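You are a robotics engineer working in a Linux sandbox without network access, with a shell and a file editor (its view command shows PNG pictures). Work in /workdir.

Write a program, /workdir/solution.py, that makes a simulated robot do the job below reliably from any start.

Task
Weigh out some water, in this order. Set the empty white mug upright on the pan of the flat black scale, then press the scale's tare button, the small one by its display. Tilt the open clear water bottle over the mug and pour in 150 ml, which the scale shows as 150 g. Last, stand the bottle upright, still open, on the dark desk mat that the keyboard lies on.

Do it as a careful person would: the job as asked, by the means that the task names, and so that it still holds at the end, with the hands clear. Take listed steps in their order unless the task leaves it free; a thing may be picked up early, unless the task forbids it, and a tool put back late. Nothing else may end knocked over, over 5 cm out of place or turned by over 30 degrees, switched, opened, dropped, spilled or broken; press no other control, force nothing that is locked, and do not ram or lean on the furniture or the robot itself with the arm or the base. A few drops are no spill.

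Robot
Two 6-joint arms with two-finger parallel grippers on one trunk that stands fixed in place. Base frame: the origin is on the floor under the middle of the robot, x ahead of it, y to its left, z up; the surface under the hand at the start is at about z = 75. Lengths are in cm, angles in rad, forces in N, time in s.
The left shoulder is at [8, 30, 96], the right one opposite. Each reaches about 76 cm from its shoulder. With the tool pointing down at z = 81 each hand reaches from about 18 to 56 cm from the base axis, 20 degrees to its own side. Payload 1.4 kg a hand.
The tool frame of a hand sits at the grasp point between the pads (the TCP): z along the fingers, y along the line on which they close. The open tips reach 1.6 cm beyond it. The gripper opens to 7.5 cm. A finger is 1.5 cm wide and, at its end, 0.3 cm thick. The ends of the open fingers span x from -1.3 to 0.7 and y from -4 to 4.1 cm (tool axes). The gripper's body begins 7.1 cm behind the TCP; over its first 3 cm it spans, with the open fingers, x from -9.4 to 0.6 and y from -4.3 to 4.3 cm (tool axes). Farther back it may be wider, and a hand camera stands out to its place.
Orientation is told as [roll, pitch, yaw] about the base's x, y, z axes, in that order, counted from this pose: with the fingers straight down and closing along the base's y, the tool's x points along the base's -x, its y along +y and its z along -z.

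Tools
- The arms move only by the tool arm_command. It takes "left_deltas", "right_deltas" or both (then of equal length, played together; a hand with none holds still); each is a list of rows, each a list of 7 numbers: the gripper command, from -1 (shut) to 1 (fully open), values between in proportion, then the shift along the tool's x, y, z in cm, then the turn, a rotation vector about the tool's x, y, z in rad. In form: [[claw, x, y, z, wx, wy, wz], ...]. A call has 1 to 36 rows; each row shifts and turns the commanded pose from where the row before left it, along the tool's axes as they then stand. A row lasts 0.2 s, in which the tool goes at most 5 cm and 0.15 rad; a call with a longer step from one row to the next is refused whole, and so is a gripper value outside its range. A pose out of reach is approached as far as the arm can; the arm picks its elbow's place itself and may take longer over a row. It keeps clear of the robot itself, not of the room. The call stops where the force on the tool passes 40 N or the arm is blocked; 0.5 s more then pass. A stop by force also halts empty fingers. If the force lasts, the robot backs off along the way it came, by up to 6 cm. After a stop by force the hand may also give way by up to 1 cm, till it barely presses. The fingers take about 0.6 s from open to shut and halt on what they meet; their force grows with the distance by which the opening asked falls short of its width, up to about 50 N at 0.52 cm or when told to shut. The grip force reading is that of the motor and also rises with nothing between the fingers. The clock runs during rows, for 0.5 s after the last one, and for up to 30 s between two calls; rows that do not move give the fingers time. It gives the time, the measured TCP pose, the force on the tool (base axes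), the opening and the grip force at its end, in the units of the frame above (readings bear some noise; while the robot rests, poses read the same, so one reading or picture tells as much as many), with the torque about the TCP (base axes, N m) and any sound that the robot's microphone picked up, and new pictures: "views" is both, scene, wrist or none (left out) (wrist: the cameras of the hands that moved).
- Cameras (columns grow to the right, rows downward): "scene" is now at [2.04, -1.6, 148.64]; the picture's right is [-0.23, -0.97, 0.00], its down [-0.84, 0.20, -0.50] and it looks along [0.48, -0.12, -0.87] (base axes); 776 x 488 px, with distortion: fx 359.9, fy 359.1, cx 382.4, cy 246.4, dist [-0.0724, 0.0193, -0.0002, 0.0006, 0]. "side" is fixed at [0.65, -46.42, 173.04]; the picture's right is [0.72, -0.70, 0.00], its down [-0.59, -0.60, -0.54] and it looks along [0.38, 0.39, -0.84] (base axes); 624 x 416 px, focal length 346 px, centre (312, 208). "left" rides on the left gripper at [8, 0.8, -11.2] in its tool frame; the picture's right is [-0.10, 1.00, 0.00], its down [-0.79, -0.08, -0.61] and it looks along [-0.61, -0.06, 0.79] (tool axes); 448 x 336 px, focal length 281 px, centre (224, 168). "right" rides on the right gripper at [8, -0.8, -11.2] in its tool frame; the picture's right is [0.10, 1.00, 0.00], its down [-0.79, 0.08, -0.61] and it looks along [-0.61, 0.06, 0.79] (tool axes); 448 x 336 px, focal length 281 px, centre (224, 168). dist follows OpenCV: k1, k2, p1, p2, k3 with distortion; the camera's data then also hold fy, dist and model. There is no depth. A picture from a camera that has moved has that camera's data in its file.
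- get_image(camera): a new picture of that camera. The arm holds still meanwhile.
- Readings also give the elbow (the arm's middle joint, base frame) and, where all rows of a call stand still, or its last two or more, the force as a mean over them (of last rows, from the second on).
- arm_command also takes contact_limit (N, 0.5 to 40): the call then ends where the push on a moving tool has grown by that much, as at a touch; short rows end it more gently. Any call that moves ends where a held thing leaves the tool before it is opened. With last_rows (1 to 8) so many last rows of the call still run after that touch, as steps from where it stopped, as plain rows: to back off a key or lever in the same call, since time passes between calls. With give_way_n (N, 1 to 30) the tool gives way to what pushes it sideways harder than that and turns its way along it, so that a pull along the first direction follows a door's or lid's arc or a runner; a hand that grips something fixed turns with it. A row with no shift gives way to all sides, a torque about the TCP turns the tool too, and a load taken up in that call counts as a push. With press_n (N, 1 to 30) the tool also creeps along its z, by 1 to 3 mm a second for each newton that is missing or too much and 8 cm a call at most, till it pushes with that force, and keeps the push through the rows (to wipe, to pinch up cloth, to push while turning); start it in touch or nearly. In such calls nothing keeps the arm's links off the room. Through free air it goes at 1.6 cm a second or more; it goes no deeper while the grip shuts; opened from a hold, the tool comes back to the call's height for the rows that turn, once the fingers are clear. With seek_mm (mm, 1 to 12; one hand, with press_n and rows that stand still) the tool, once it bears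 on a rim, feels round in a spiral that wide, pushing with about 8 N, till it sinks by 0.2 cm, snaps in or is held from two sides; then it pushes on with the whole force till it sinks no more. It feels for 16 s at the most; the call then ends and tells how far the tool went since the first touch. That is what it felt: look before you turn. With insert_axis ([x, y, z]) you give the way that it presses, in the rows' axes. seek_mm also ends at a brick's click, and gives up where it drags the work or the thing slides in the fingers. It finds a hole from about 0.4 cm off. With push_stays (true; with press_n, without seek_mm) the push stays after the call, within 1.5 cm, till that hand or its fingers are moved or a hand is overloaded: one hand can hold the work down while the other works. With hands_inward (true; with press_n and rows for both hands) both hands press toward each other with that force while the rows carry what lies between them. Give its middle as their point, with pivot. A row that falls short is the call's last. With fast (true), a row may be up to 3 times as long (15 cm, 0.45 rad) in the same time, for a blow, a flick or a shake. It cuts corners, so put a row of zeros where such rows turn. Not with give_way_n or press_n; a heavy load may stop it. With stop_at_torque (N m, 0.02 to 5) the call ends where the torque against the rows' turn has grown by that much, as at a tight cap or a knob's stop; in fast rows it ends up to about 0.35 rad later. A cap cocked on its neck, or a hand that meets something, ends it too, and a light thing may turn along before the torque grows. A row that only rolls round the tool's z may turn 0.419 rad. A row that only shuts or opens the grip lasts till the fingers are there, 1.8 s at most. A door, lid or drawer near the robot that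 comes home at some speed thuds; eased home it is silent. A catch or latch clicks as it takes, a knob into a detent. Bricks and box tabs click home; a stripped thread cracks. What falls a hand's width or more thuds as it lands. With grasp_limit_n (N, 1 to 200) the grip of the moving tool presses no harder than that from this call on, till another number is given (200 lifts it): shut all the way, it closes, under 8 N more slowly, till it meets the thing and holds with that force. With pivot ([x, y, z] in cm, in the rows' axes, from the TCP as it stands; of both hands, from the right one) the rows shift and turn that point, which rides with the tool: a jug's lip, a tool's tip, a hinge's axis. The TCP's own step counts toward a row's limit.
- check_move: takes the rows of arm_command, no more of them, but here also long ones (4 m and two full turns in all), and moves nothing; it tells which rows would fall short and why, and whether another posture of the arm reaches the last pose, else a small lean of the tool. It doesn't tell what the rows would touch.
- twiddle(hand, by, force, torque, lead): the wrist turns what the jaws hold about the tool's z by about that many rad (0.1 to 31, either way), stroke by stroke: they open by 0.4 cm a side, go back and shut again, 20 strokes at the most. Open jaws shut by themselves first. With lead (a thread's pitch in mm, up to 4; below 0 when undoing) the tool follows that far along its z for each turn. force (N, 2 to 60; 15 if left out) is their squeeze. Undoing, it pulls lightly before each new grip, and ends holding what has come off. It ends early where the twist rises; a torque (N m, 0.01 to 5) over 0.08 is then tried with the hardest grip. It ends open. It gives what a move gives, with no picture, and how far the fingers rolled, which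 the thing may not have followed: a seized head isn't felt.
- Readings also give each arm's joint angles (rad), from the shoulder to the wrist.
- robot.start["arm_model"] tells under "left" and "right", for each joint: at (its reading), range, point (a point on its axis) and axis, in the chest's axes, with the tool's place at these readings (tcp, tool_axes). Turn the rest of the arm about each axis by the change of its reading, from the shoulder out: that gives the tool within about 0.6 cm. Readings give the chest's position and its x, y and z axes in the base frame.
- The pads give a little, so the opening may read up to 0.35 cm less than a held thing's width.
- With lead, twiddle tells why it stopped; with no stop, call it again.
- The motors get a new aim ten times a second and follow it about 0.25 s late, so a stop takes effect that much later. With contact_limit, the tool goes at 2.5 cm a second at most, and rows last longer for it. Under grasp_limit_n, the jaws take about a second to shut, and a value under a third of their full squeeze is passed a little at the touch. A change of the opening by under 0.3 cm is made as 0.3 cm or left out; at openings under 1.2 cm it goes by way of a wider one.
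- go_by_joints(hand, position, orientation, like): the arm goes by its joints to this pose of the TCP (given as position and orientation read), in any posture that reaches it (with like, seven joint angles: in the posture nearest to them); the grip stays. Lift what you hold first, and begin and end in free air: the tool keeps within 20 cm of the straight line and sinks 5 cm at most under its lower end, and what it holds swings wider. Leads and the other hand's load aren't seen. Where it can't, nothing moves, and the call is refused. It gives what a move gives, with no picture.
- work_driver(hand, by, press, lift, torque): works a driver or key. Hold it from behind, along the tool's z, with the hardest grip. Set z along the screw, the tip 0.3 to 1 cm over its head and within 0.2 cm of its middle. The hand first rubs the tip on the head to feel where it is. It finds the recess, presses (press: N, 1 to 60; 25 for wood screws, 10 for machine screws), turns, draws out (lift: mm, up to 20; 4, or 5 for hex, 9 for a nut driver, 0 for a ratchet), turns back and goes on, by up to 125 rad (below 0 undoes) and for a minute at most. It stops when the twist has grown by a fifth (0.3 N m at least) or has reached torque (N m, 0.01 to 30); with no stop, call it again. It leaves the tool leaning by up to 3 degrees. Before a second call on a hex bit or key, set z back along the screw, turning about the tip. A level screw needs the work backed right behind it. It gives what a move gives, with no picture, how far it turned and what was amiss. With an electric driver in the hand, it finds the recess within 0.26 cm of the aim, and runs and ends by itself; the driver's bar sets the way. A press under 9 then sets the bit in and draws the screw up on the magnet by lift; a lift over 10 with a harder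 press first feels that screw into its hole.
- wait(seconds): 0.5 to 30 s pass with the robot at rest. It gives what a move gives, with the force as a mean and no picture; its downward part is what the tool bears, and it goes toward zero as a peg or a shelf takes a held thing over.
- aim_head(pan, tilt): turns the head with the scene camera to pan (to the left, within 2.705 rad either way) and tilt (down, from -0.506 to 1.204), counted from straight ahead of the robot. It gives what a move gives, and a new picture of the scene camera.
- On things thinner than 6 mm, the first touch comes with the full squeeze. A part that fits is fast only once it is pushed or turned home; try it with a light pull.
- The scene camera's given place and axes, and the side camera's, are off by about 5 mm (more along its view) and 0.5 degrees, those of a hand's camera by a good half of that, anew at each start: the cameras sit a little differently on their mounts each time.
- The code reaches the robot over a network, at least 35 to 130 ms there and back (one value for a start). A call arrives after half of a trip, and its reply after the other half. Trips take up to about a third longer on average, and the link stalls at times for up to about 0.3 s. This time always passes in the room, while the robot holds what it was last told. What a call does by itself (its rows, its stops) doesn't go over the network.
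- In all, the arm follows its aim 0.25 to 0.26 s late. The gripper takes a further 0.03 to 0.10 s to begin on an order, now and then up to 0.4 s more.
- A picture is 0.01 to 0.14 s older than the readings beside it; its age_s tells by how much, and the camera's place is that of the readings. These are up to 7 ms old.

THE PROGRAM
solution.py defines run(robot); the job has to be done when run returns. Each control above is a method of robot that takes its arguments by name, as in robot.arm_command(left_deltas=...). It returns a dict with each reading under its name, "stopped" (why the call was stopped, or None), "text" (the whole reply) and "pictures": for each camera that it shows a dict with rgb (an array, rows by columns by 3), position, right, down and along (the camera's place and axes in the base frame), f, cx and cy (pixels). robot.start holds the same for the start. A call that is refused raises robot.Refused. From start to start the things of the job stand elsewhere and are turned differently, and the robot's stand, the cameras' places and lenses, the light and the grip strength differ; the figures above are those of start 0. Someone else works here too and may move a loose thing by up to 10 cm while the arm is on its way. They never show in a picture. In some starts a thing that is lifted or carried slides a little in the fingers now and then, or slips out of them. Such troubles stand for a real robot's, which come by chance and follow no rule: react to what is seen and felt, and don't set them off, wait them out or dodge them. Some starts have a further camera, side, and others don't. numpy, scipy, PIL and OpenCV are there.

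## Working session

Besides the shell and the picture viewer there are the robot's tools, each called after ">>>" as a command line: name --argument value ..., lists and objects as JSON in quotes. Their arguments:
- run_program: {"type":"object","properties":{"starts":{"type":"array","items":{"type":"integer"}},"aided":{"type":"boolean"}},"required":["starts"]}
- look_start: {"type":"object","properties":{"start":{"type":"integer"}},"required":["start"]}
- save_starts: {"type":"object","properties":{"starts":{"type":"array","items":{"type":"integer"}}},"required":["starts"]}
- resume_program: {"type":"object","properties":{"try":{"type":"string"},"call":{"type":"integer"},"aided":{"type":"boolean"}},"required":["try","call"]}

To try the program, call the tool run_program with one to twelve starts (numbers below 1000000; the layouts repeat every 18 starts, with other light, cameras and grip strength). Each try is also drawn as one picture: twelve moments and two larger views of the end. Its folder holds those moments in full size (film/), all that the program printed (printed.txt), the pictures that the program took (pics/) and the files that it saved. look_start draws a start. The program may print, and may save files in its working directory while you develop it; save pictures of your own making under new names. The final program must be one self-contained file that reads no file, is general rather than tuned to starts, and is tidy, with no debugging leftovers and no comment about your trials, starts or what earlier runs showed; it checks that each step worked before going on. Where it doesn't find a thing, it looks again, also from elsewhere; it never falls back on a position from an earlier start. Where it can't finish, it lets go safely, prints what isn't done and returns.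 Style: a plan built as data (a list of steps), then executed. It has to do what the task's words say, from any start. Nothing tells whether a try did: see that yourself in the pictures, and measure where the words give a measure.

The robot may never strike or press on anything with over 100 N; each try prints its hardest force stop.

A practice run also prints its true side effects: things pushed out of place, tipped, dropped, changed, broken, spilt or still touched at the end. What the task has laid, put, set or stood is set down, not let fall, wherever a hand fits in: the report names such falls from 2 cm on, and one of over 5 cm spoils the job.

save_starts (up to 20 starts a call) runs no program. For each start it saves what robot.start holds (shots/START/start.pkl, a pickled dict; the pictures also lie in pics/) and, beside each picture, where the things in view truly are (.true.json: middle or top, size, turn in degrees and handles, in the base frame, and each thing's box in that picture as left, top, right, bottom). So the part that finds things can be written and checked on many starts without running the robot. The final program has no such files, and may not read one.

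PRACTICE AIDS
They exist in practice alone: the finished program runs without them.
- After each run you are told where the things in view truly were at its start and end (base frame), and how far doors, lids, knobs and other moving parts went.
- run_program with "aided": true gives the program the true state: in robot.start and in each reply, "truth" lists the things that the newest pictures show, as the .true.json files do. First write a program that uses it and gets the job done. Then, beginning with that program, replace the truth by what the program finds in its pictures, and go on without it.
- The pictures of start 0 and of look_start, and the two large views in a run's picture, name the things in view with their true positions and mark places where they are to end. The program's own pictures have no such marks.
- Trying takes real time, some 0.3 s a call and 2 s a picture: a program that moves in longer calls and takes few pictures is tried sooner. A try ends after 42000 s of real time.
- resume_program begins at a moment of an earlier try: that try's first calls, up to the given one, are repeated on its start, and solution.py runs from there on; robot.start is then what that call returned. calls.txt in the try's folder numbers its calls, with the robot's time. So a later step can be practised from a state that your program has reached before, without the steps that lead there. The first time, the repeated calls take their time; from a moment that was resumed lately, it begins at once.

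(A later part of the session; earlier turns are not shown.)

```bash
cd /workdir/dev; sed -n 1,345p src/h_job.py
```

```text
# ---------------------------------------------------------------- pouring

FLOWS = 6.5, 11.0           # g a second, at the end and at the most; a thinner stream breaks up into spray
ROW_S = 0.2


class Gauge:
    """A cloud of guesses at the grams in the mug and at the tilt, in degrees, at which the bottle brims.

    Beyond that tilt the water runs as over a weir, and the brim recedes as it runs."""

    def __init__(self, grams, tilt, n=6000):
        self.rng, self.tilt = np.random.default_rng(0), tilt
        self.guesses = self.rng.uniform((grams, tilt, 1.3, 10), (grams, 105, 2.5, 25), (n, 4)).T

    @property
    def grams(self):
        return self.guesses[0]

    def flows(self):
        _, brim, weir, _ = self.guesses
        return weir * np.maximum(self.tilt - brim, 0) ** 2

    def tilt_for(self, flow, period):
        """The tilt that keeps up this flow through the next period, rather too low than too high."""
        _, brim, weir, grams_per_degree = self.guesses
        return np.percentile(brim + np.sqrt(flow / weir) + flow * period / grams_per_degree, 35)

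    def advance(self, seconds, tilt):
        grams, brim, weir, grams_per_degree = self.guesses
        noise = self.rng.standard_t(3, self.guesses.shape)
        grams += 0.25 * noise[0]
        brim += 0.12 * noise[1]
        weir *= np.exp(0.02 * noise[2].clip(-4, 4))
        grams_per_degree *= np.exp(0.03 * noise[3].clip(-4, 4))
        for self.tilt in np.interp(np.arange(8), (1, 5), (self.tilt, tilt)):
            run = np.minimum(self.flows(), 60) * seconds / 8
            grams += run
            brim += run / grams_per_degree

    def weigh(self, shown, steady=False):
        weights = (1 + ((self.grams - shown) / 4.5) ** 2) ** -4
        self.guesses = self.guesses[:, self.rng.choice(len(weights), len(weights), p=weights / weights.sum())]
        self.guesses[0] = shown if steady else self.grams.clip(shown - 6, shown + 6)


class Post:
    """A hand's camera at rest over the scale, with where the display and the mug show from there."""

    def __init__(self, hand, scale, mug):
        self.hand, view = hand, hand.rig.look(hand.name)
        self.scale, panel_quality = locate(view, panel_outline, scale, 5.0, PANEL_SPREAD, (-3, -1.5, 0, 1.5, 3))
        self.mug, mug_quality = locate(view, mug_outline, frame(origin=mug.foot), 5.0)
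        self.reader = Reader(view, self.scale)
        self.good = panel_quality > 0.55 and mug_quality > 0.35 and self.reader.read(view, 0) is not None

    def look(self):
        return self.hand.rig.look(self.hand.name)

    def steady_reading(self, expected):
        """What the display shows once it has come to rest."""
        last = None
        for _ in range(6):
            self.hand.rig.wait(0.8)
            grams = self.reader.read(self.look(), expected)
            if grams is not None and last is not None and abs(grams - last) <= 1:
                return grams
            last = grams
        raise Trouble("the display shows no steady number")


class Spout:
    """Tips the bottle over the mug, and keeps its mouth in place by sightings of the ring on its neck."""

    def __init__(self, hold, pour, rim):
        self.hold, self.hand, self.pour, self.rim = hold, hold.hand, pour, rim
        self.seat = np.linalg.inv(pour.grip.pose(np.zeros(3), 0))
        self.offset, self.spread = -hold.sag, 1.5 ** 2 * np.eye(3)         # the true place less the read one

    @property
    def bottle(self):
        return shifted(self.hand.pose @ self.hold.slide @ self.seat, self.offset)

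    @property
    def tilt(self):
        return np.arccos(min(self.bottle[2, 2], 1))

    @property
    def hand_tilt(self):
        """The tilt in degrees by the joints alone, which tell small changes more finely than the camera."""
        return np.degrees(np.arccos((self.hand.pose @ self.seat)[2, 2]))

    @property
    def secure(self):
        """Whether the bottle is still well behind the fingertips."""
        return self.hold.firm and self.hold.slide[:3, 3] @ self.seat[:3, 0] < self.pour.grip.depth + 0.8

    def pose(self, tilt):
        return self.hold.amend(self.pour.pose(self.rim - self.offset, tilt))

    def miss(self):
        return self.pour.mouth(self.rim, self.tilt) - apply(self.bottle, BOTTLE_H * UP)

    def sight(self, post, view, reach):
        """Weigh in one sighting, which tells little along the line of sight; says whether the ring showed."""
        expected = shifted(self.bottle, apply(post.mug, MUG_H * UP) - self.rim)
        found, quality = locate(view, ring_outline, expected, reach, depths=(0,))
        self.spread = self.spread + 0.12 ** 2 * np.eye(3)
        if quality < 0.42:
            return False
        ring = apply(found, RING_H * UP)
        ray = unit(ring - view.eye)
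        gain = self.spread @ np.linalg.inv(self.spread + 0.2 ** 2 * np.eye(3) + 5.0 ** 2 * np.outer(ray, ray))
        self.offset = self.offset + gain @ (ring - apply(expected, RING_H * UP))
        self.spread = self.spread - gain @ self.spread
        return True

    def swing(self, tilt, speed):
        tilts = np.linspace(self.tilt, tilt, 2 + int(abs(tilt - self.tilt) / 0.07))[1:]
        self.hand.move([self.pose(a) for a in tilts], speed, 0.35)

    def nudge(self, *steps):
        """Tip on by these angles, a row for each, and take up half of the mouth's miss."""
        miss = self.miss()
        size = np.linalg.norm(miss)
        mend = miss * min(0.5, 0.7 / size) if size > 0.3 else np.zeros(3)
        tilts = self.tilt + np.cumsum([0, *steps])
        poses = [self.pose(tilts[0])] + [shifted(self.pose(a), mend) for a in tilts[1:]]
        if not self.hand.send([difference(a, b) for a, b in zip(poses, poses[1:])]):
            raise Trouble(f"the pouring hand was stopped: {self.hand.rig.reading['stopped']}")

    def run(self, post, gauge):
        """Let the water run at a rate that falls as the mug fills, and cut it off at the target."""
        clock, unread, last_rows = self.hand.rig.reading["time_s"], 0, 0
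        while self.tilt < TILTS[-1] and unread < 3 and self.secure:
            view, now = post.look(), self.hand.rig.reading["time_s"]
            period, clock = np.clip(now - clock, 0.8, 3), now
            gauge.advance(period, self.hand_tilt)
            shown = post.reader.read(view, gauge.grams.mean())
            if shown is None or shown < gauge.grams.mean() - 25:
                unread += 1
            else:
                unread = 0
                gauge.weigh(shown)
            left, flow = TARGET_G - gauge.grams.mean(), gauge.flows().mean()
            if left <= flow * period:
                last_rows = round(left / flow / ROW_S) if left > 0 else 0
                break
            short = gauge.tilt_for(np.interp(left, (33, 50), FLOWS), period) - gauge.tilt
            self.sight(post, view, 1.5)
            self.nudge(np.radians(np.clip(0.8 * short, -2.5, 0 if unread else 2.0)))
            self.hold.regard()
        self.nudge(*np.radians([0] * last_rows + [-6, -4]))
        gauge.advance(last_rows * ROW_S, gauge.tilt)
        gauge.tilt = self.hand_tilt


# ---------------------------------------------------------------- the steps of the job

PARKS = [(swivel, -0.45, 1.5, 1.3, 0, 0) for swivel in (0.9, 1.7, -0.1)]        # joints of the left arm
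LOOKOUTS = [(swivel, -0.05, 1.55, 1.42, 0, 0) for swivel in (-0.6, 0.0, 0.6, 1.2)]


@dataclass
class Kind:
    """How a thing is handled."""
    name: str
    outline: Callable           # what the hand that holds it sees of it
    sure: float                 # the quality from which on that sight is believed
    squeeze: float              # N
    widths: tuple               # readings of the opening that show it between the fingers
    opening: float              # the opening that frees it
    lift: float


MUG = Kind("mug", mug_outline, 0.4, 200, (0.2, 1.3), PINCH_OPENING, SCALE_H + 2.5)
BOTTLE = Kind("bottle", held_bottle_outline, 0.54, 14, (3.5, 7.0), 7.5, LIFT)       # its wall is thin


class Hold:
    """A thing in a hand, and how it has slid in the fingers since it was taken."""

    def __init__(self, hand, kind, planned, foot, balls, away):
        self.hand, self.kind, self.home = hand, kind, hand.pose
        self.error = np.linalg.inv(planned) @ self.home
        self.sag = ((self.home - planned)[2, 3] + 0.6) * UP         # how much lower the laden hand is than it reads
        self.balls, self.away = balls, away                 # its bulk and the hand's way off it, in the tool frame
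        self.seat, self.first_seat = np.linalg.inv(planned) @ frame(origin=foot), None

    @property
    def firm(self):
        return self.kind.widths[0] < self.hand.width < self.kind.widths[1]

    @property
    def slide(self):
        return np.eye(4) if self.first_seat is None else self.seat @ np.linalg.inv(self.first_seat)

    def amend(self, pose):
        """The pose of the hand that puts the thing where `pose` would have put it before it slid."""
        return pose @ np.linalg.inv(self.slide)

    def regard(self):
        """Look how the thing sits in the fingers."""
        view = View(self.hand.name, self.hand.rig.picture(self.hand.name))
        view.pose = self.hand.camera
        seat, quality = locate(view, self.kind.outline, self.seat, 2.2, HELD_SPREAD, (-1, 0, 1))
        if quality > self.kind.sure:
            if self.first_seat is None:
                self.seat = self.first_seat = seat
            elif quality > fit_quality(view, self.kind.outline, self.seat) + 0.15:
                self.seat = seat
        self.hand.load = np.column_stack([apply(self.slide, self.balls[:, :3]), self.balls[:, 3]])

    def check(self):
        if not self.firm:
            raise Trouble(f"the {self.kind.name} is not between the fingers")
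        self.regard()


class Job:
    """What is known of the desk and what has been done, with the actions of the plan."""

    def __init__(self, robot):
        self.rig, self.facts, self.doubts = Rig(robot), set(), 0
        self.scale = self.spots = self.mug = self.bottle = None
        self.mug_sightings, self.presses, self.pours, self.posts = [], [], [], []
        self.hold = self.grip = self.pourer = self.post = self.spout = None
        self.grams, self.wet = 0, False

    # ---- looking

    def columns(self):
        held = self.hold and self.hold.kind
        return ([] if held is MUG else self.mug.columns) + ([] if held is BOTTLE else bottle_columns(self.bottle))

    def raise_to(self, hand, posture):
        q = np.array(posture) * (1 if hand.name == "left" else -1, 1, 1, 1, 1, 1)
        hand.travel(hand.arm.poses(q)[0], hand.space(floor=FREE_Z), 1.5)

    def park(self, posture=PARKS[0]):
        for hand in self.rig.hands.values():
            hand.rise()
        for hand in self.rig.hands.values():
            hand.opening = 7.5
            self.raise_to(hand, posture)

    def viewpoints(self):
        """Pictures of the desk, in batches that take more and more effort."""
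        self.park()
        yield self.rig.look_round()
        if "head pan, tilt" in self.rig.reading:
            ahead, tilt = self.rig.reading["head pan, tilt"]
            views = []
            for pan in (ahead + 0.6, ahead - 0.6):
                self.rig.call("aim_head", pan=pan, tilt=tilt)
                views.append(self.rig.look("scene"))
            self.rig.call("aim_head", pan=ahead, tilt=tilt)
            yield views
        for posture in PARKS[1:]:
            self.park(posture)
            yield self.rig.look_round()
        self.park()
        for hand in self.rig.hands.values():
            views = []
            for posture in LOOKOUTS:
                self.raise_to(hand, posture)
                views.append(self.rig.look(hand.name))
            self.raise_to(hand, PARKS[0])
            yield views

    def recognise(self, views):
        """Note the things that these pictures show; returns the names of those still unknown."""
        doubt = 0.08 * (len({view.camera for view in views}) - 1)
        scale, evidence = find_scale(views)
        if evidence > 0.45 + doubt:
            self.scale = scale
        mat = find_mat(views)
        spots, rooms = ([], []) if mat is None else find_spots(views, mat)
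        if max(rooms, default=0) > 5.5:
            self.spots = spots, rooms
        foot, evidence = find_standing(views, bottle_score)
        self.bottle = foot if evidence > 0.55 + doubt else None
        foot, evidence = find_standing(views, mug_score)
        if self.scale is not None and np.linalg.norm(foot - self.scale[:3, 3]) < 7:
            foot, evidence = find_standing(views, mug_score, self.scale[2, 3], foot)
        self.mug = None
        if evidence > 0.55 + doubt:
            fits = [locate(view, mug_shadow, frame(origin=foot), 1.5, LEVEL_SPREAD, (0,))[0] for view in views]
            self.mug_sightings = list(zip(views, fits))
            self.mug = Mug(foot, find_handle(self.mug_sightings))
        things = {"scale": self.scale, "mat": self.spots, "bottle": self.bottle, "mug": self.mug}
        return [name for name, thing in things.items() if thing is None]

    def survey(self):
        """Find all things, from the more viewpoints the more often a thing was not where it seemed to be."""
        views, missing = [], []
        for effort, batch in enumerate(self.viewpoints(), 2):
            views += batch
            missing = self.recognise(views)
            if not missing and effort >= self.doubts:
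                break
        if missing:
            raise Trouble(f"no picture shows the {' or the '.join(missing)}")
        if np.linalg.norm(self.mug.foot - self.scale[:3, 3]) > 4:
            self.facts.discard("mug set")

    def follow_bottle(self):
        """Note where the bottle stands now, if the room's cameras show it somewhere else."""
        foot, evidence = find_standing(self.rig.look_round(), bottle_score, near=self.bottle)
        if evidence > 0.6 and np.linalg.norm(foot - self.bottle) > 2.5:
            self.bottle = foot

    def sight(self, hand, what, outline, pose, spread=SPREAD):
        view = self.rig.look(hand.name)
        found, quality = locate(view, outline, pose, 4.0, spread)
        if quality < 0.38:
            self.doubts += 1
            raise Trouble(f"the hand's camera does not see the {what} where it should be")
        return view, found

    def close_in(self, hand, what, outline, pose, station, gaps, spread=SPREAD):
        """Lead the hand through station(gap) for each gap, sighting anew the thing that should be at `pose`.

        Returns the motion that takes `pose` to where the thing last showed."""
        gaps, guess = list(gaps), pose
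        for _ in range(len(gaps) + 4):
            _, found = self.sight(hand, what, outline, guess, spread)
            fix, guess = found @ np.linalg.inv(pose), level(found)
            if np.linalg.norm(difference(hand.pose, fix @ station(gaps[0]))[0]) < 0.5 + 0.14 * gaps[0]:
                gaps.pop(0)
            if not gaps:
                return fix
            hand.line(fix @ station(gaps[0]), 0.5)
        raise Trouble(f"the {what} does not stay in its place")

    # ---- holding

    def best_hand(self, plan):
        """The hand for which plan(hand) gives the highest merit, with the plan for it."""
        plans = {hand: plan(hand) for hand in self.rig.hands.values()}
        hand = max(plans, key=lambda h: plans[h][0] - 0.5 * (h.pose[2, 3] > FREE_Z + 3) * (plans[h][0] > 0))
        if plans[hand][0] <= 0:
            raise Trouble("neither hand has room for it")
```

```bash
cd /workdir/dev; sed -n 346,680p src/h_job.py
```

```text
        return hand, plans[hand][1]

    def take(self, hold):
        hand, self.hold = hold.hand, hold
        lifted = shifted(hold.home, hold.kind.lift * UP)
        hand.grip(0, grasp_limit_n=hold.kind.squeeze)
        hold.check()
        hand.line(lifted, 0.35, 0.4)
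        hold.check()
        hand.settle(hold.amend(lifted), 0.6)

    def carry_to(self, pose):
        hand = self.hold.hand
        way = plan_carry(hand.space(self.columns()), hand.pose, self.hold.amend(pose))
        if way is None:
            raise Trouble(f"there is no free way for the {self.hold.kind.name}")
        hand.move(way, 0.5, 0.4)
        self.hold.check()

    def release(self):
        hold, self.hold = self.hold, None
        hold.hand.load = None
        hold.hand.grip(hold.kind.opening)
        hold.hand.line(hold.hand.pose @ frame(origin=hold.away), 0.35, 1.0)

    def let_go(self):
        """Stand whatever is held where it came from, or failing that where it is, and draw the hand off."""
        self.facts -= {"found", "mug held", "watching", "bottle held"}
        spout, self.spout, hold = self.spout, None, self.hold
        if hold is None:
            return
        with suppress(Trouble):
            hold.check()
            if spout is not None:
                spout.swing(0, 0.6)
            self.carry_to(shifted(hold.home, hold.kind.lift * UP))
        if hold.firm:
            hold.hand.lower(shifted(hold.hand.pose, (hold.amend(hold.home) - hold.hand.pose)[2, 3] * UP))
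        self.release()

    # ---- the mug

    def pick_mug(self):
        if not self.wet:
            self.facts.discard("tared")
        for _ in range(3):
            hand, grip = self.best_hand(lambda h: plan_pinch(
                h.space(bottle_columns(self.bottle), hand_balls(PINCH_OPENING), CLUTTER_Z), self.mug, self.scale))
            hand.opening = PINCH_OPENING
            hand.travel(grip.pose(self.mug, 7), hand.space(self.columns(), floor=CLUTTER_Z))
            view, found = self.sight(hand, "mug", mug_outline, frame(origin=self.mug.foot))
            self.mug_sightings.append((view, found))
            before = self.mug.handle
            self.mug = Mug(at_height(apply(found, MUG_H * UP), self.mug.foot[2]), find_handle(self.mug_sightings))
            if abs(wrap(self.mug.handle - before)) < 0.35:
                break
        hand.line(grip.pose(self.mug, 7))
        mug = frame(origin=self.mug.foot)
        fix = self.close_in(hand, "mug", mug_outline, mug, partial(grip.pose, self.mug), (7, 3.5))
        hand.line(fix @ grip.pose(self.mug), 0.4)
        self.mug = Mug(at_height(apply(fix, self.mug.rim), self.mug.foot[2]), self.mug.handle)
        self.grip, here = grip, hand.pose
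        self.take(Hold(hand, MUG, grip.pose(self.mug), self.mug.foot, balls_in(here, self.mug.balls), 7 * here[2, :3]))

    def follow_scale(self):
        """Note where the scale lies now, if the room's cameras show it somewhere else; says whether they do."""
        found, evidence = find_scale(self.rig.look_round(), self.scale)
        moved = evidence > 0.45 and np.linalg.norm(apply(found, DISPLAY) - apply(self.scale, DISPLAY)) > 2.5
        if moved:
            self.scale = found
        return moved

    def set_mug(self):
        hand = self.hold.hand
        for attempt in range(3):
            space = hand.space(self.columns(), hand_balls(PINCH_OPENING), CLUTTER_Z)
            ease, goal = plan_mug_goal(space, self.grip, self.mug, self.scale)
            if ease <= 0:
                raise Trouble("the pan is out of reach")
            rest = self.grip.pose(goal) @ self.hold.error
            self.carry_to(shifted(rest, 2.5 * UP))
            if attempt == 2 or not self.follow_scale():
                break
        hand.lower(self.hold.amend(rest))
        self.mug = goal
        self.release()
        _, found = self.sight(hand, "mug", mug_outline, frame(origin=goal.foot))
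        if np.linalg.norm((apply(found, MUG_H * UP) - goal.rim)[:2]) > 2.5:
            raise Trouble("the mug does not stand where it was set")

    def read_display(self, hand):
        view, found = self.sight(hand, "display", panel_outline, self.scale, PANEL_SPREAD)
        return Reader(view, found).read(view, 0)

    def press_tare(self, hand, axes, depth):
        """Press the button if the display is legible from there; says whether it then shows zero."""
        def station(gap):
            return tool_pose(axes, TIP, apply(self.scale, BUTTON) + gap * UP)

        hand.opening = 0
        hand.travel(station(5), hand.space(self.columns(), floor=CLUTTER_Z))
        if self.read_display(hand) is None:
            return False
        fix = self.close_in(hand, "display", panel_outline, self.scale, station, (5, 2), PANEL_SPREAD)
        hand.line(fix @ station(1.3), 0.4, 0.2)
        hand.follow(between(hand.pose, fix @ station(-depth)), 0.25, contact_limit=18)
        hand.line(fix @ station(5), 0.5, 1.0)
        self.scale = level(fix @ self.scale, self.scale[2, 3])
        self.rig.wait(1.0)
        return self.read_display(hand) in (-1, 0, 1)

    def tare(self):
        for depth in (1.5, 1.7, 2.2, 2.6):
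            hand, axes = self.best_hand(lambda h: plan_press(
                h, h.space(self.columns(), hand_balls(0), 70), self.scale, self.presses[-3:]))
            self.presses.append(axes)
            if self.press_tare(hand, axes, depth):
                return
        raise Trouble("the display does not go to zero")

    # ---- the bottle

    def bottle_grips(self):
        """The hands and grips that have room at the bottle, the likeliest first: (worth, hand, grip)."""
        grips = []
        for hand, (rank, grip) in itertools.product(self.rig.hands.values(), enumerate(BOTTLE_GRIPS)):
            ease, _ = plan_approach(Space(hand.arm, hand_balls(7.5), self.mug.columns), grip, self.bottle, 0)
            if ease > 0:
                cost = 0.15 * rank + 0.02 * np.linalg.norm(hand.arm.base - self.bottle)
                grips.append((min(ease, 0.7) - cost, hand, grip))
        return sorted(grips, key=lambda option: -option[0])

    def reaches_mat(self, hand, grip, facing, pour=None, posts=()):
        """Whether the hand can carry the bottle from where it stands to the mat, by way of the pour if one is given."""
        others = hand.other.arm.sweep(posts or [hand.other.pose], hand_balls(7.5))
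        empty, laden = (Space(hand.arm, shape, self.mug.columns, others) for shape in (hand_balls(7.5), grip.shape))
        ease, approach = plan_approach(empty, grip, self.bottle, facing)
        lifted = approach.pose(self.bottle + LIFT * UP)
        here = lifted if pour is None else pour.pose(self.mug.rim, 0)
        return ease > 0 and plan_carry(laden, lifted, here) and plan_stand(empty, laden, grip, *self.spots, here)

    def choose_pour(self):
        """Choose a way to pour, unlike those tried, that the other hand can watch and that leads on to the mat."""
        ways = [(worth + more - 0.4 * sum(pour.resembles(tried) for tried in self.pours), hand, pour)
                for worth, hand, grip in self.bottle_grips()
                for more, pour in plan_pours(hand.arm, grip, self.mug, self.scale)]
        rejected = []
        for _, hand, pour in sorted(ways, key=lambda way: -way[0]):
            if len(rejected) > 15 or any(hand is other and pour.resembles(like) for other, like in rejected):
                continue
            posts = plan_watch(hand.other, self.columns(), self.scale, self.mug, pour, hand)
            if posts and self.reaches_mat(hand, pour.grip, pour.toward + pour.twist, pour, posts[:1]):
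                self.pourer, self.grip, self.posts = hand, pour.grip, posts
                self.pours.append(pour)
                return
            rejected.append((hand, pour))
        raise Trouble("neither hand has room to take the bottle and pour")

    def apart(self, hand, others):
        """Those posts from which the hand's camera sees the mug from another side than from any of `others`."""
        def ray(pose):
            return unit((pose @ hand.camera)[:3, 3] - self.mug.rim - 4 * UP)

        return [pose for pose in self.posts if all(ray(pose) @ ray(other) < np.cos(0.45) for other in others)]

    def take_post(self, hand, poses, last_resort=None):
        """Bring the hand to the first of these poses from which the display and the mug show well."""
        tries = []
        while poses and len(tries) < 4:
            tries.append(poses[0])
            poses = [pose for pose in poses if np.linalg.norm((pose - poses[0]) @ hand.camera[:, 3]) > 4]
        for pose in tries if last_resort is None else [*tries[:2], last_resort]:
            with suppress(Trouble):
                hand.travel(pose, hand.space(self.columns(), floor=CLUTTER_Z), 1.0)
                self.post = Post(hand, self.scale, self.mug)
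                if self.post.good:
                    return
        raise Trouble("no place is found from which the display and the mug show")

    def check_mug(self, post):
        """Make sure that the mug stands on the pan, and note where."""
        place = apply(np.linalg.inv(post.scale) @ post.mug, np.zeros(3))
        if abs(place[:2]).max() > 3.6:
            self.facts.discard("mug set")
            raise Trouble("the mug is not on the pan")
        foot = at_height(apply(self.scale, place), self.scale[2, 3])
        if np.linalg.norm(foot - self.mug.foot) > 1.8:
            self.mug = Mug(foot, self.mug.handle)

    def watch(self):
        self.follow_bottle()
        self.choose_pour()
        watcher = self.pourer.other
        if self.pourer.pose[2, 3] < FREE_Z:
            self.pourer.rise()
            self.raise_to(self.pourer, PARKS[0])
        watcher.opening = 7.5
        self.take_post(watcher, self.apart(watcher, self.posts[:1]) + self.posts)
        self.check_mug(self.post)
        if not self.wet and abs(self.post.steady_reading(0)) > 2:
            self.facts.discard("tared")
            raise Trouble("the display does not show zero")

    def pick_bottle(self):
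        self.follow_bottle()
        facing = self.pours[-1].toward + self.pours[-1].twist
        if "poured" in self.facts:
            ways = ((hand, grip) for _, hand, grip in self.bottle_grips() if self.reaches_mat(hand, grip, facing))
            self.pourer, self.grip = next(ways, (self.pourer, self.grip))
        hand, grip, foot = self.pourer, self.grip, self.bottle
        hand.opening = 7.5
        space = hand.space(self.mug.columns, hand_balls(7.5))
        ease, approach = plan_approach(space, grip, foot, facing)
        if ease <= 0:
            raise Trouble("the hand has no room at the bottle")
        gaps = [8, 4.2]
        for gap in (12, 17):
            if merit(space, [[approach.pose(foot, back) for back in (gap - 2, gap)]])[0] < 0.4:
                break
            gaps.insert(0, gap)
        hand.travel(approach.pose(foot, gaps[0]), hand.space(self.columns(), hand_balls(7.5)))
        away = np.linalg.solve(approach.pose(foot), approach.pose(foot, 8))[:3, 3]
        try:
            fix = self.close_in(hand, "bottle", bottle_outline, frame(origin=foot), partial(approach.pose, foot), gaps)
        except Trouble:
            if np.linalg.norm((hand.pose[:3, 3] - foot)[:2]) < 7:
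                hand.line(hand.pose @ frame(origin=away / 2), 0.35, 1.0)
            raise
        hand.line(fix @ approach.pose(foot), 0.3)
        self.bottle = at_height(apply(fix, foot + grip.height * UP), foot[2])
        self.take(Hold(hand, BOTTLE, approach.pose(self.bottle), self.bottle, grip.balls, away))

    def aim(self, spout):
        """Sight the mouth of the tipped bottle from two sides, and bring it over the middle of the mug."""
        watcher, stations, sightings = self.post.hand, [], 0
        while True:
            self.hold.check()
            sightings += spout.sight(self.post, self.post.look(), 4.0)
            stations.append(watcher.pose)
            others = self.apart(watcher, stations)
            if sightings == 2 or len(stations) == 3 + (sightings == 0) or not others:
                break
            self.take_post(watcher, others, watcher.pose)
        if not sightings:
            raise Trouble("the bottle's mouth does not show over the mug")
        spout.swing(SAFE_TILT, 0.4)

    def pour_water(self):
        self.carry_to(self.pours[-1].pose(self.mug.rim + self.hold.sag, 0))
        self.post = Post(self.post.hand, self.scale, self.mug)
        self.check_mug(self.post)
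        self.spout = spout = Spout(self.hold, self.pours[-1], self.mug.rim)
        spout.swing(SAFE_TILT, 0.5)
        self.aim(spout)
        self.grams = self.post.steady_reading(self.grams)
        gauge, self.wet = Gauge(self.grams, spout.hand_tilt), True
        for _ in range(4):
            if self.grams >= TARGET_G - 3:
                break
            if not spout.secure:
                raise Trouble("the bottle is sliding out of the fingers")
            spout.run(self.post, gauge)
            self.grams = self.post.steady_reading(gauge.grams.mean())
            gauge.weigh(self.grams, steady=True)
        spout.swing(0, 0.5)
        self.spout = None
        if self.grams < TARGET_G - 5:
            raise Trouble(f"the scale shows only {self.grams} g")

    def stand_bottle(self):
        hand = self.hold.hand
        self.hold.check()
        empty = hand.space(self.columns(), hand_balls(7.5), DESK_Z + 1)
        plan = plan_stand(empty, hand.space(self.columns()), self.grip, *self.spots, hand.pose)
        if plan is None:
            raise Trouble("no free place on the mat is within reach")
        spot, approach = plan
        rest = approach.pose(spot) @ self.hold.error
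        self.carry_to(shifted(rest, HOVER * UP))
        hand.lower(self.hold.amend(rest))
        self.hold.away = np.linalg.solve(approach.pose(spot), approach.pose(spot, 8))[:3, 3]
        self.bottle = spot
        self.release()
        _, found = self.sight(hand, "bottle", bottle_outline, frame(origin=spot))
        if np.linalg.norm((apply(found, self.grip.height * UP) - spot)[:2]) > 3.5:
            raise Trouble("the bottle does not stand where it was set")


# ---------------------------------------------------------------- the plan

@dataclass
class Step:
    words: str
    action: Callable
    result: str                 # the fact that it brings about
    serves: str = None          # the fact that makes it needless

    def due(self, facts):
        return self.result not in facts and self.serves not in facts


PLAN = [
    Step("find the scale, the mug, the bottle and the mat", Job.survey, "found", serves="bottle set"),
    Step("pick up the mug", Job.pick_mug, "mug held", serves="mug set"),
    Step("set the mug on the scale's pan", Job.set_mug, "mug set"),
    Step("press the tare button", Job.tare, "tared"),
    Step("bring a camera over the display", Job.watch, "watching", serves="poured"),
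    Step("pick up the bottle", Job.pick_bottle, "bottle held", serves="bottle set"),
    Step(f"pour in {TARGET_G} g", Job.pour_water, "poured"),
    Step("stand the bottle on the mat", Job.stand_bottle, "bottle set"),
    Step("draw the hands clear", Job.park, "clear"),
]
MOST_SETBACKS = 7


def run(robot):
    job, setbacks = Job(robot), 0
    while (due := [step for step in PLAN if step.due(job.facts)]) and setbacks < MOST_SETBACKS:
        try:
            due[0].action(job)
            job.facts.add(due[0].result)
        except SETBACK as trouble:
            print(f"Could not {due[0].words}: {trouble}.")
            setbacks += 1
            with suppress(*SETBACK):
                job.let_go()
    if due:
        with suppress(*SETBACK):
            job.park()
        print(f"Not done: {'; '.join(step.words for step in due)}.")
    else:
        print(f"Done; the scale shows {job.grams} g.")
```

```bash
cd /workdir/dev; cat pourlog.py; cat devtools.py; for s in 224 225 226 227 228 229 230 231 232 233 234 240; do python3 pourlog.py 024_start$s | tail -n 7; done
```

```text
import sys,re,glob
for run in sys.argv[1:]:
    L=open(glob.glob(f'/workdir/runs/{run}*/log.txt')[0]).read().split('\n'); last=''; out=[]
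    for l in L:
        m=re.search(r'READ (\S+) exp \S+ true tilt (\S+)',l)
        if m: 
            if last: out.append(f'[{last}]')
            last=m[1]+('' if m[2]=='None' else '/'+m[2])
        m=re.search(r'NUDGE t (\S+) cmd (\S+) meas (\S+) step (\[.*?\])',l)
        if m:
            if float(m[2])>64: out.append(f'{float(m[1]):.1f}:c{float(m[2]):.1f} m{float(m[3]):.1f} g{last} |')
            last=''
    print(run,' '.join(out),last)

# ---- development only
import pickle, sys, time, traceback
np.set_printoptions(precision=2,suppress=True,linewidth=200)
_log=open('log.txt','w'); _n=[0]; _S={}
def log(*a): print(*a,file=_log,flush=True)
def _stack(): return '/'.join(f.name for f in traceback.extract_stack()[:-2] if f.filename==__file__ and not f.name.startswith('_') and f.name not in('run','<listcomp>','<lambda>','call','send','follow','move','look'))
_call=Rig.call
def _logged(self,tool,**k):
    _S['rig']=self; r=_call(self,tool,**k); _n[0]+=1
    if r.get('pictures'):
        d={a:b for a,b in self.reading.items() if a not in('arm_model',)}; d['tag']=_stack(); _S['shot']=d
        pickle.dump(d,open(f"shot_{_n[0]:03d}_{'_'.join(r['pictures'])}.pkl",'wb'))
    if tool=='arm_command':
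        h=self.hands['left' if 'left_deltas' in k else 'right']
        log(f"#{_n[0]} t{self.reading['time_s']:.1f} {_stack()} {h.name[0]} n{len(k[h.name+'_deltas'])}",h.pose[:3,3],'F',h.read('wrist_force'),'w',h.width,h.read('grasp_force'),r.get('stopped') or '')
    if 'reach' in r['text'] or 'sound' in r['text'] or 'heard' in r['text']:
        log('   TEXT',[l for l in r['text'].split('\n') if not any(l.startswith(p) for p in('left_','right_','chest','time','head','left joints','right joints'))])
    return r
Rig.call=_logged
def true(name):
    for t in _S['rig'].reading.get('truth',[]):
        if t['name']==name: return t
_locate=locate
def locate(view,outline,pose,*a,**k):
    f,q=_locate(view,outline,pose,*a,**k)
    if a[1:2]==(HELD_SPREAD,): pickle.dump((outline.__name__,pose,f,q),open(f'held_{_n[0]:03d}.pkl','wb')); _S.update(q=q)
    elif outline is not mug_shadow and view.play!=5:
        s,r=difference(pose,f); log(f'#{_n[0]}    locate {outline.__name__} q {q:.2f} at',f[:3,3],'d',(f-pose)[:3,3],'rot',np.degrees(r).round(1))
        pickle.dump((outline.__name__,pose,f,q),open(f'fit_{_n[0]:03d}_{outline.__name__}.pkl','wb'))
    return f,q
_read=Reader.read
def _r(self,view,e):
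    v=_read(self,view,e); t=true('water bottle'); log(f'#{_n[0]}    READ',v,'exp',round(e),'true tilt',t and t['tilt']); return v
Reader.read=_r
_rec=Job.recognise
def _recog(self,views):
    m=_rec(self,views); log('FOUND missing',m,'scale',None if self.scale is None else (self.scale[:3,3],round(np.degrees(bearing(self.scale[:3,0])))),'mug',self.mug,'bottle',self.bottle); return m
Job.recognise=_recog
for _f in ('find_standing','find_flat'):
    def _w(*a,_g=globals()[_f],**k):
        R=_g(*a,**k); r=R[0] if isinstance(R,list) else R; log('   ',_g.__name__,a[1].__name__,len(a[0]),r[0] if r[0].ndim==1 else r[0][:3,3],round(r[1],2)); return R
    globals()[_f]=_w
_nudge=Spout.nudge
def _nd(self,*s):
    b=self.bottle; log('      NUDGE t',self.hand.rig.reading['time_s'],'cmd',np.degrees(self.tilt).round(2),'meas',self.hand_tilt.round(2),'step',np.degrees(s).round(2),'miss',self.miss(),'off',self.offset); _nudge(self,*s)
Spout.nudge=_nd
_run=run
def run(robot):
    try: _run(robot)
    except Exception: log(traceback.format_exc()); print("FAILED",traceback.format_exc()[-420:])
_let=Job.let_go
def _lg(self): log('TROUBLE',traceback.format_exc().strip().split('\n')[-1]); _let(self)
Job.let_go=_lg
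_reg=Hold.regard
def _rg(self):
    _reg(self); S=self.slide; log(f'#{_n[0]}    SLIDE {self.kind.name} q {_S["q"]:.2f}',S[:3,3],np.degrees(Rotation.from_matrix(S[:3,:3]).as_rotvec()).round(1),'seat',apply(self.seat,9*UP))
Hold.regard=_rg
import os as _os
_init=Rig.__init__
def _ini(self,robot):
    _init(self,robot)
    if 1000<=int(_os.getcwd().split('start')[-1])<2000: self.room_cameras=['scene']
Rig.__init__=_ini
024_start224 [300] [0] [0] [0] [0] [0] [0] [0] [0] 134.9:c65.6 m65.6 g0 | 136.0:c67.6 m67.6 g0 | 137.1:c69.5 m69.5 g0 | 138.2:c71.3 m71.3 g0 | 139.2:c73.0 m73.0 g0 | 140.3:c75.2 m75.2 g0 | 141.5:c77.1 m77.1 g0 | 142.6:c78.9 m78.9 g9 | 143.7:c79.5 m79.5 g20 | 144.8:c80.5 m80.5 g32 | 145.9:c81.4 m81.4 g43 | 147.0:c82.1 m82.1 g56 | 148.0:c83.2 m83.2 g76 | 149.4:c83.2 m83.2 g88 | 150.5:c84.6 m84.6 g100 | 151.8:c84.7 m84.7 g120 | 153.2:c84.9 m84.9 g128 | 154.3:c85.2 m85.2 g136 | 155.4:c85.4 m85.4 g144 | 156.5:c86.0 m86.0 g150 | [152] 152
024_start225 [300] [0] [0] [0] [0] [0] [0] [0] [0] 140.0:c64.1 m64.1 g0 | 141.2:c67.0 m67.0 g0 | 142.4:c68.5 m68.5 g0 | 143.6:c70.6 m70.6 g0 | 144.8:c72.7 m72.7 g0 | 146.0:c74.5 m74.5 g0 | 147.1:c76.0 m76.0 g0 | 148.3:c78.4 m78.4 g0 | 149.4:c80.1 m80.1 g3 | 150.6:c81.9 m81.9 g14 | 151.8:c82.8 m82.8 g27 | 152.9:c83.3 m83.3 g40 | 154.1:c84.7 m84.7 g57 | 155.4:c85.2 m85.2 g71 | 156.6:c86.2 m86.2 g89 | 157.8:c87.3 m87.3 g108 | 159.0:c88.7 m88.7 g127 | 160.2:c88.9 m88.9 g148 | [158] 158
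024_start226 [None] [300] [0] [0] [0] [0] [0] [0] [0] [0] 168.0:c64.1 m64.1 g0 | 169.1:c66.2 m66.2 g0 | 170.4:c68.1 m68.1 g0 | 171.6:c69.9 m69.9 g0 | 172.7:c71.9 m71.9 g0 | 173.9:c73.8 m73.8 g7 | 175.0:c74.7 m74.7 g17 | 176.2:c75.2 m75.2 g26 | 177.4:c76.4 m76.4 g39 | 178.6:c77.0 m77.0 g51 | 179.8:c78.3 m78.3 g69 | 180.9:c79.3 m79.3 g86 | 182.1:c80.1 m80.1 g105 | 183.3:c80.1 m80.1 g120 | 184.5:c80.1 m80.1 g129 | 185.7:c80.2 m80.2 g136 | 186.8:c81.3 m81.3 g143 | [152] 152
024_start227 [300] [0] [0] [0] [0] [0] [0] [0] [0] 130.8:c65.8 m65.8 g0 | 131.8:c67.7 m67.7 g0 | 132.8:c69.7 m69.7 g0 | 133.8:c71.9 m71.9 g0 | 134.8:c74.1 m74.1 g0 | 135.7:c75.8 m75.8 g0 | 136.7:c77.9 m77.9 g0 | 137.8:c79.9 m79.9 g6 | 138.7:c81.2 m81.2 g19 | 139.7:c81.2 m81.2 g28 | 140.7:c82.1 m82.1 g37 | 141.6:c82.7 m82.7 g48 | 142.6:c83.4 m83.4 g60 | 143.5:c83.8 m83.8 g72 | 144.5:c84.6 m84.6 g84 | 145.5:c84.6 m84.6 g95 | 146.5:c85.5 m85.5 g105 | 147.4:c85.9 m85.9 g117 | 148.4:c85.9 m85.9 g127 | 149.4:c85.9 m85.9 g134 | 150.4:c86.5 m86.5 g138 | 151.4:c86.5 m86.5 g145 | 152.3:c87.2 m87.2 g150 | [153] 153
024_start228 [300] [0] [0] [0] [0] [0] [0] [0] [0] 140.4:c64.3 m65.4 g0 | 141.7:c66.4 m67.5 g0 | 142.9:c68.5 m69.5 g0 | 144.1:c70.1 m71.2 g0 | 145.3:c72.3 m73.4 g0 | 146.6:c74.0 m75.1 g0 | 147.8:c75.9 m77.0 g0 | 148.9:c77.9 m79.0 g0 | 150.1:c80.0 m81.1 g2 | 151.3:c82.3 m83.3 g17 | 152.5:c82.3 m83.4 g31 | 153.7:c83.4 m84.5 g44 | 155.0:c83.8 m85.1 g56 | 156.2:c84.8 m86.1 g71 | 157.4:c85.8 m87.2 g87 | 158.6:c86.1 m87.5 g104 | 159.8:c86.8 m88.3 g118 | 161.0:c86.9 m88.3 g129 | 162.2:c86.9 m88.3 g138 | 163.4:c87.6 m89.0 g145 | [151] 151
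024_start229 [None] [300] [0] [0] [0] [0] [0] [0] [0] [0] 155.6:c65.4 m65.4 g0 | 156.8:c67.2 m67.2 g0 | 157.9:c69.1 m69.1 g0 | 159.1:c70.8 m70.8 g0 | 160.3:c72.8 m72.8 g0 | 161.5:c74.8 m74.8 g0 | 162.7:c76.5 m76.5 g0 | 163.9:c78.5 m78.5 g6 | 165.1:c80.1 m80.1 g18 | 166.2:c80.4 m80.4 g29 | 167.4:c81.5 m81.5 g41 | 168.6:c82.2 m82.2 g55 | 169.8:c82.9 m82.9 g71 | 171.0:c83.5 m83.5 g84 | 172.2:c84.2 m84.2 g97 | 173.4:c84.7 m84.7 g112 | 174.6:c85.1 m85.1 g120 | 175.8:c85.3 m85.3 g133 | 176.9:c85.8 m85.8 g142 | 178.1:c85.8 m85.8 g150 | [151] 151
024_start230 [300] [0] [0] [0] [0] [0] [0] [0] [0] 138.7:c65.2 m65.2 g0 | 139.9:c67.3 m67.3 g0 | 141.1:c69.3 m69.3 g0 | 142.3:c71.1 m71.1 g0 | 143.5:c73.1 m73.1 g0 | 144.7:c75.4 m75.4 g0 | 145.9:c77.3 m77.3 g6 | 147.1:c78.3 m78.3 g17 | 148.4:c79.0 m79.0 g27 | 149.5:c80.4 m80.4 g41 | 150.7:c80.7 m80.7 g55 | 151.9:c81.7 m81.7 g69 | 153.1:c82.6 m82.6 g85 | 154.3:c83.2 m83.2 g99 | 155.5:c83.8 m83.8 g113 | 156.9:c84.0 m84.0 g125 | 158.2:c84.0 m84.0 g134 | 159.3:c84.9 m84.9 g143 | [151] 151
024_start231 [None] [300] [0] [0] [0] [0] [0] [0] [0] [0] [0] [0] [0] 199.0:c65.7 m65.7 g0 | 200.1:c67.6 m67.6 g0 | 201.1:c69.6 m69.6 g0 | 202.1:c71.6 m71.6 g0 | 203.1:c73.5 m73.5 g0 | 204.0:c75.8 m75.8 g0 | 205.0:c77.4 m77.4 g0 | 206.0:c79.4 m79.4 g0 | 207.0:c81.8 m81.8 g9 | 208.0:c81.8 m81.8 g20 | 208.9:c82.3 m82.3 g27 | 209.9:c82.7 m82.7 g36 | 210.8:c82.7 m83.6 g44 | 211.8:c83.3 m84.2 g54 | 212.8:c83.8 m84.7 g65 | 213.7:c84.4 m85.3 g76 | 214.7:c84.4 m85.3 g86 | 215.7:c85.5 m86.4 g99 | 216.8:c85.5 m86.4 g109 | 217.8:c86.5 m87.4 g118 | 218.8:c86.3 m87.2 g129 | 219.8:c86.3 m87.2 g136 | 220.7:c86.7 m87.6 g142 | 221.7:c86.7 m87.6 g148 | [149] 149
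024_start232 [300] [0] [0] [0] [0] [0] [0] [0] [0] 131.7:c64.3 m64.3 g0 | 132.8:c66.0 m66.0 g0 | 133.8:c68.4 m68.4 g0 | 134.8:c70.3 m70.3 g0 | 135.9:c72.3 m72.3 g0 | 136.9:c74.3 m74.3 g0 | 138.0:c76.3 m76.3 g0 | 139.0:c78.6 m78.6 g0 | 140.0:c80.5 m80.5 g2 | 141.0:c82.4 m82.4 g15 | 142.0:c82.7 m82.7 g26 | 143.0:c83.1 m83.1 g38 | 144.0:c83.8 m83.8 g47 | 145.0:c84.5 m84.5 g60 | 146.0:c85.3 m85.3 g72 | 147.2:c86.0 m86.0 g85 | 148.2:c86.4 m86.4 g100 | 149.2:c87.2 m87.2 g111 | 150.2:c87.2 m87.2 g124 | 151.3:c87.2 m87.2 g133 | 152.4:c87.5 m87.5 g140 | 153.4:c88.0 m88.0 g146 | [152] 152
024_start233 [300] [0] [0] [0] [0] [0] [0] [0] [0] 131.8:c65.7 m65.7 g0 | 133.0:c67.8 m67.8 g0 | 134.1:c69.6 m69.6 g0 | 135.1:c71.3 m71.3 g0 | 136.4:c73.4 m73.4 g0 | 137.4:c75.4 m75.4 g0 | 138.5:c77.5 m77.5 g0 | 139.7:c79.4 m79.4 g9 | 140.7:c80.1 m80.1 g18 | 141.8:c80.7 m80.7 g29 | 142.8:c81.4 m81.4 g40 | 143.9:c82.2 m82.2 g51 | 145.0:c82.5 m82.5 g63 | 146.1:c83.6 m83.6 g73 | 147.2:c84.0 m84.0 g87 | 148.2:c84.8 m84.8 g100 | 149.3:c84.8 m84.8 g112 | 150.4:c85.8 m85.8 g124 | 151.4:c85.8 m85.8 g134 | 152.5:c85.8 m85.8 g142 | 153.7:c86.2 m86.2 g150 | [151] 151
024_start234 [300] [300] [300] [0] [0] [0] [0] [0] [0] [0] [0] 158.3:c65.9 m65.9 g0 | 159.4:c67.8 m67.8 g0 | 160.3:c69.5 m69.5 g0 | 161.3:c71.9 m71.9 g0 | 162.4:c73.9 m73.9 g0 | 163.4:c75.5 m75.5 g0 | 164.4:c77.9 m77.9 g2 | 165.4:c79.9 m79.9 g15 | 166.3:c80.0 m80.0 g29 | 167.3:c80.3 m80.3 g39 | 168.3:c80.9 m80.9 g46 | 169.2:c81.8 m81.8 g55 | 170.2:c82.3 m82.3 g68 | 171.2:c83.1 m83.1 g80 | 172.2:c83.3 m83.3 g92 | 173.2:c84.0 m84.0 g102 | 174.2:c84.3 m84.3 g114 | 175.1:c84.7 m84.7 g123 | 176.1:c84.7 m84.7 g132 | 177.1:c84.7 m84.7 g139 | 178.1:c85.1 m85.1 g144 | 179.1:c85.8 m85.8 g151 | [153] 153
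024_start240 [300] [0] [0] [0] [0] [0] [0] [0] [0] 153.9:c66.0 m66.0 g0 | 155.0:c67.9 m67.9 g0 | 156.1:c69.9 m69.9 g0 | 157.3:c71.8 m71.8 g0 | 158.4:c73.8 m73.8 g0 | 159.7:c76.0 m76.0 g9 | 160.8:c76.6 m76.6 g17 | 161.9:c77.7 m77.7 g27 | 163.0:c78.5 m78.5 g41 | 164.2:c79.1 m79.1 g53 | 165.3:c80.1 m80.1 g68 | 166.4:c80.8 m80.8 g84 | 167.6:c81.4 m81.4 g97 | 168.7:c82.1 m82.1 g111 | 169.8:c82.1 m82.1 g123 | 171.0:c82.1 m82.1 g131 | 172.2:c82.9 m82.9 g139 | 173.3:c82.8 m82.8 g147 | [149] 149
```

```bash
cd /workdir/dev; cat t40.py; cat lib.py; grep -h "READ" /workdir/runs/024_start225/log.txt | tail -14; ls /workdir/runs | cut -c1-3 | sort | uniq -c
```

```text
# true mouth over the rim, from the watcher's picture re-posed on the true mug and panel
from lib import *
def mouths(run):
    s=int(run.split('start')[1]); scale=layout(s%18)[0]; out=[]; C=None
    for f in sorted(glob.glob(f'/workdir/runs/{run}/fit_*_ring_outline.pkl')):
        n=int(os.path.basename(f)[4:7]); d=shot(run,n); cam=os.path.basename(glob.glob(f'/workdir/runs/{run}/shot_{n:03d}_*')[0])[9:-4]
        _,exp,found,q=pickle.load(open(f,'rb')); t,m=tp(d,'water bottle'),tp(d,'mug')
        if not t or not m or q<.5: continue
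        v=view_of(d,cam); foot=at_height(np.array(m['centre'])-1.9*heading(np.radians(m['yaw'])),76.8)
        if tp(d,'parts scale tare button'):
            pass
        def both(eye):
            L=[Line(apply(scale,l.points),l.tone,l.contrast,l.width) for l in panel_outline(apply(np.linalg.inv(scale),eye))]
            return L+[Line(l.points+foot,l.tone,l.contrast,l.width) for l in mug_outline(eye-foot)]
        if C is None or np.linalg.norm(C[0]-v.eye)>.1:
            P,qq=locate(v,both,np.eye(4),4.0); P=refine(v,both,P,SPREAD); C=v.eye,P,qq
        Pi=np.linalg.inv(C[1]); eye=apply(Pi,v.eye); ray=unit(apply(Pi,apply(found,RING_H*UP))-eye)
        c=np.array(t['centre']); a=np.radians(t['tilt']); tw=bearing(exp[:3,2])
        B=tw+np.radians(np.arange(-25,25,.2)); ax=np.column_stack([np.sin(a)*np.cos(B),np.sin(a)*np.sin(B),np.cos(a)+0*B]); R=c+(RING_H-10.65)*ax
        gap=np.linalg.norm(np.cross(R-eye,ray),axis=1); k=np.argmin(gap+.5*abs(B-tw))
        e=c+10.65*ax[k]-foot-MUG_H*UP; h=heading(B[k]); l=heading(B[k]+np.pi/2)
        out.append((t['tilt'],e@h,e@l,e[2],gap[k],C[2],np.degrees(B[k]-tw),ray@h,ray@l,ray[2]))
    return np.array(out)
if __name__=='__main__':
  for run in sorted(os.path.basename(r) for p in sys.argv[1:] for r in glob.glob(f'/workdir/runs/{p}*')):
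    o=mouths(run)
    if len(o)<5: print(run,'-'); continue
    o=o[2:]; mid=o[o[:,0]>=o[:,0].max()-9]; a=mid[:3].mean(0); b=mid[-3:].mean(0)
    print(run.ljust(14),f'{a[0]:.0f}: {a[1]:5.1f} {a[2]:5.1f} {a[3]:4.1f} | {b[0]:.0f}: {b[1]:5.1f} {b[2]:5.1f} {b[3]:4.1f} | gap {mid[:,4].mean():.1f} q {b[5]:.2f} dyaw {b[6]:3.0f} ray',b[7:].round(1),flush=True)
import glob as _g
for _f in sorted(_g.glob('/workdir/dev/src/*.py')): exec(compile(open(_f).read(),_f,'exec'))
import geo
np.set_printoptions(precision=2,suppress=True,linewidth=200)
import pickle, glob, os, sys, time
def shots(run,cam=None):
    out=[]
    for f in sorted(glob.glob(f'/workdir/runs/{run}/shot_*.pkl')):
        d=pickle.load(open(f,'rb')); d['file']=f
        if cam is None or cam in d['pictures']: out.append(d)
    return out
def tile(ims,cols,out='m1.png'):
    ims=[np.dstack([i]*3) if i.ndim==2 else i for i in ims]
    h=max(i.shape[0] for i in ims); w=max(i.shape[1] for i in ims); rows=(len(ims)+cols-1)//cols
    M=np.zeros((rows*h,cols*w,3),np.uint8)
    for k,i in enumerate(ims): M[k//cols*h:k//cols*h+i.shape[0],k%cols*w:k%cols*w+i.shape[1]]=i
    cv2.imwrite('/workdir/dev/'+out,M[...,::-1])
def plane(view,o,a,b,ra,rb,k,grid=True,gamma=.7):
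    A,B=np.meshgrid(np.arange(*ra,1/k),np.arange(*rb,1/k)); im=cv2.remap(view.rgb,view.project(np.array(o)+A[...,None]*a+B[...,None]*b).astype(np.float32),None,cv2.INTER_CUBIC)
    im=(255*(im/255.)**gamma).astype(np.uint8)
    if grid:
        for i in range(int(np.ceil(ra[0])),int(ra[1])+1):
            for j in range(int(np.ceil(rb[0])),int(rb[1])+1):
                cv2.circle(im,(int(round((i-ra[0])*k)),int(round((j-rb[0])*k))),2 if i%5==0 and j%5==0 else 0,(255,0,0) if i or j else (0,255,0),-1)
    return im

_rig=[]
def view_of(d,cam):
    "View of a saved shot or start, with the robot's balls"
    if not _rig: _rig.append(Rig(type('F',(),{'start':geo.start(1)})))
    rig=_rig[0]; rig.reading.update({k:v for k,v in d.items() if k!='pictures'})
    return View(cam,d['pictures'][cam],rig.balls())
def layout(s):
    T=geo.truth(s); t=T['parts scale pan']; scale=frame(turn(UP*np.radians(t['yaw']+90)),t['top'])
    def c(n): return at_height(T[n]['centre'],75) if n in T else None
    return scale,(Mug(c('mug')-1.9*heading(np.radians(T['mug']['yaw'])),np.radians(T['mug']['yaw'])) if 'mug' in T else None),c('water bottle')
def overlay(view,outline,pose,k=2,box=None,gamma=.75):
    im=cv2.resize((255*(view.rgb/255.)**gamma).astype(np.uint8),None,fx=k,fy=k,interpolation=cv2.INTER_CUBIC); U=[]
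    for o,P in zip(*((outline,pose) if isinstance(outline,list) else ([outline],[pose]))):
        for l in o(apply(np.linalg.inv(P),view.eye)):
            X=apply(P,l.points); u=view.project(X); U.append(u)
            for p,s in zip((u+.5)*k-.5,view.shows(X)): cv2.circle(im,(int(round(p[0])),int(round(p[1]))),1,(255,0,0) if s else (0,0,255),-1)
    if box:
        c=(np.vstack(U).min(0)+np.vstack(U).max(0))/2*k; im=cv2.getRectSubPix(im,box,(float(round(c[0])+.5),float(round(c[1])+.5)))
    return im

def tp(d,n):
    for t in d.get('truth',[]):
        if t['name']==n: return t
def shot(run,n): return pickle.load(open(glob.glob(f'/workdir/runs/{run}/shot_{n:03d}_*.pkl')[0],'rb'))
#118    READ 0 exp 0 true tilt None
#121    READ 0 exp 1 true tilt None
#124    READ 3 exp 0 true tilt None
#127    READ 14 exp 3 true tilt None
#130    READ 27 exp 30 true tilt None
#133    READ 40 exp 39 true tilt None
#136    READ 57 exp 55 true tilt None
#139    READ 71 exp 72 true tilt None
#142    READ 89 exp 84 true tilt None
#145    READ 108 exp 104 true tilt None
#148    READ 127 exp 128 true tilt None
#151    READ 148 exp 143 true tilt None
#154    READ 158 exp 150 true tilt None
#156    READ 158 exp 150 true tilt None
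      1 002
      1 004
      1 005
      1 006
      1 007
      1 008
      2 009
      6 010
      1 011
      6 012
      1 013
      7 014
      6 015
      3 016
      4 017
      4 019
     12 020
      1 021
     12 022
      1 023
     12 024
```

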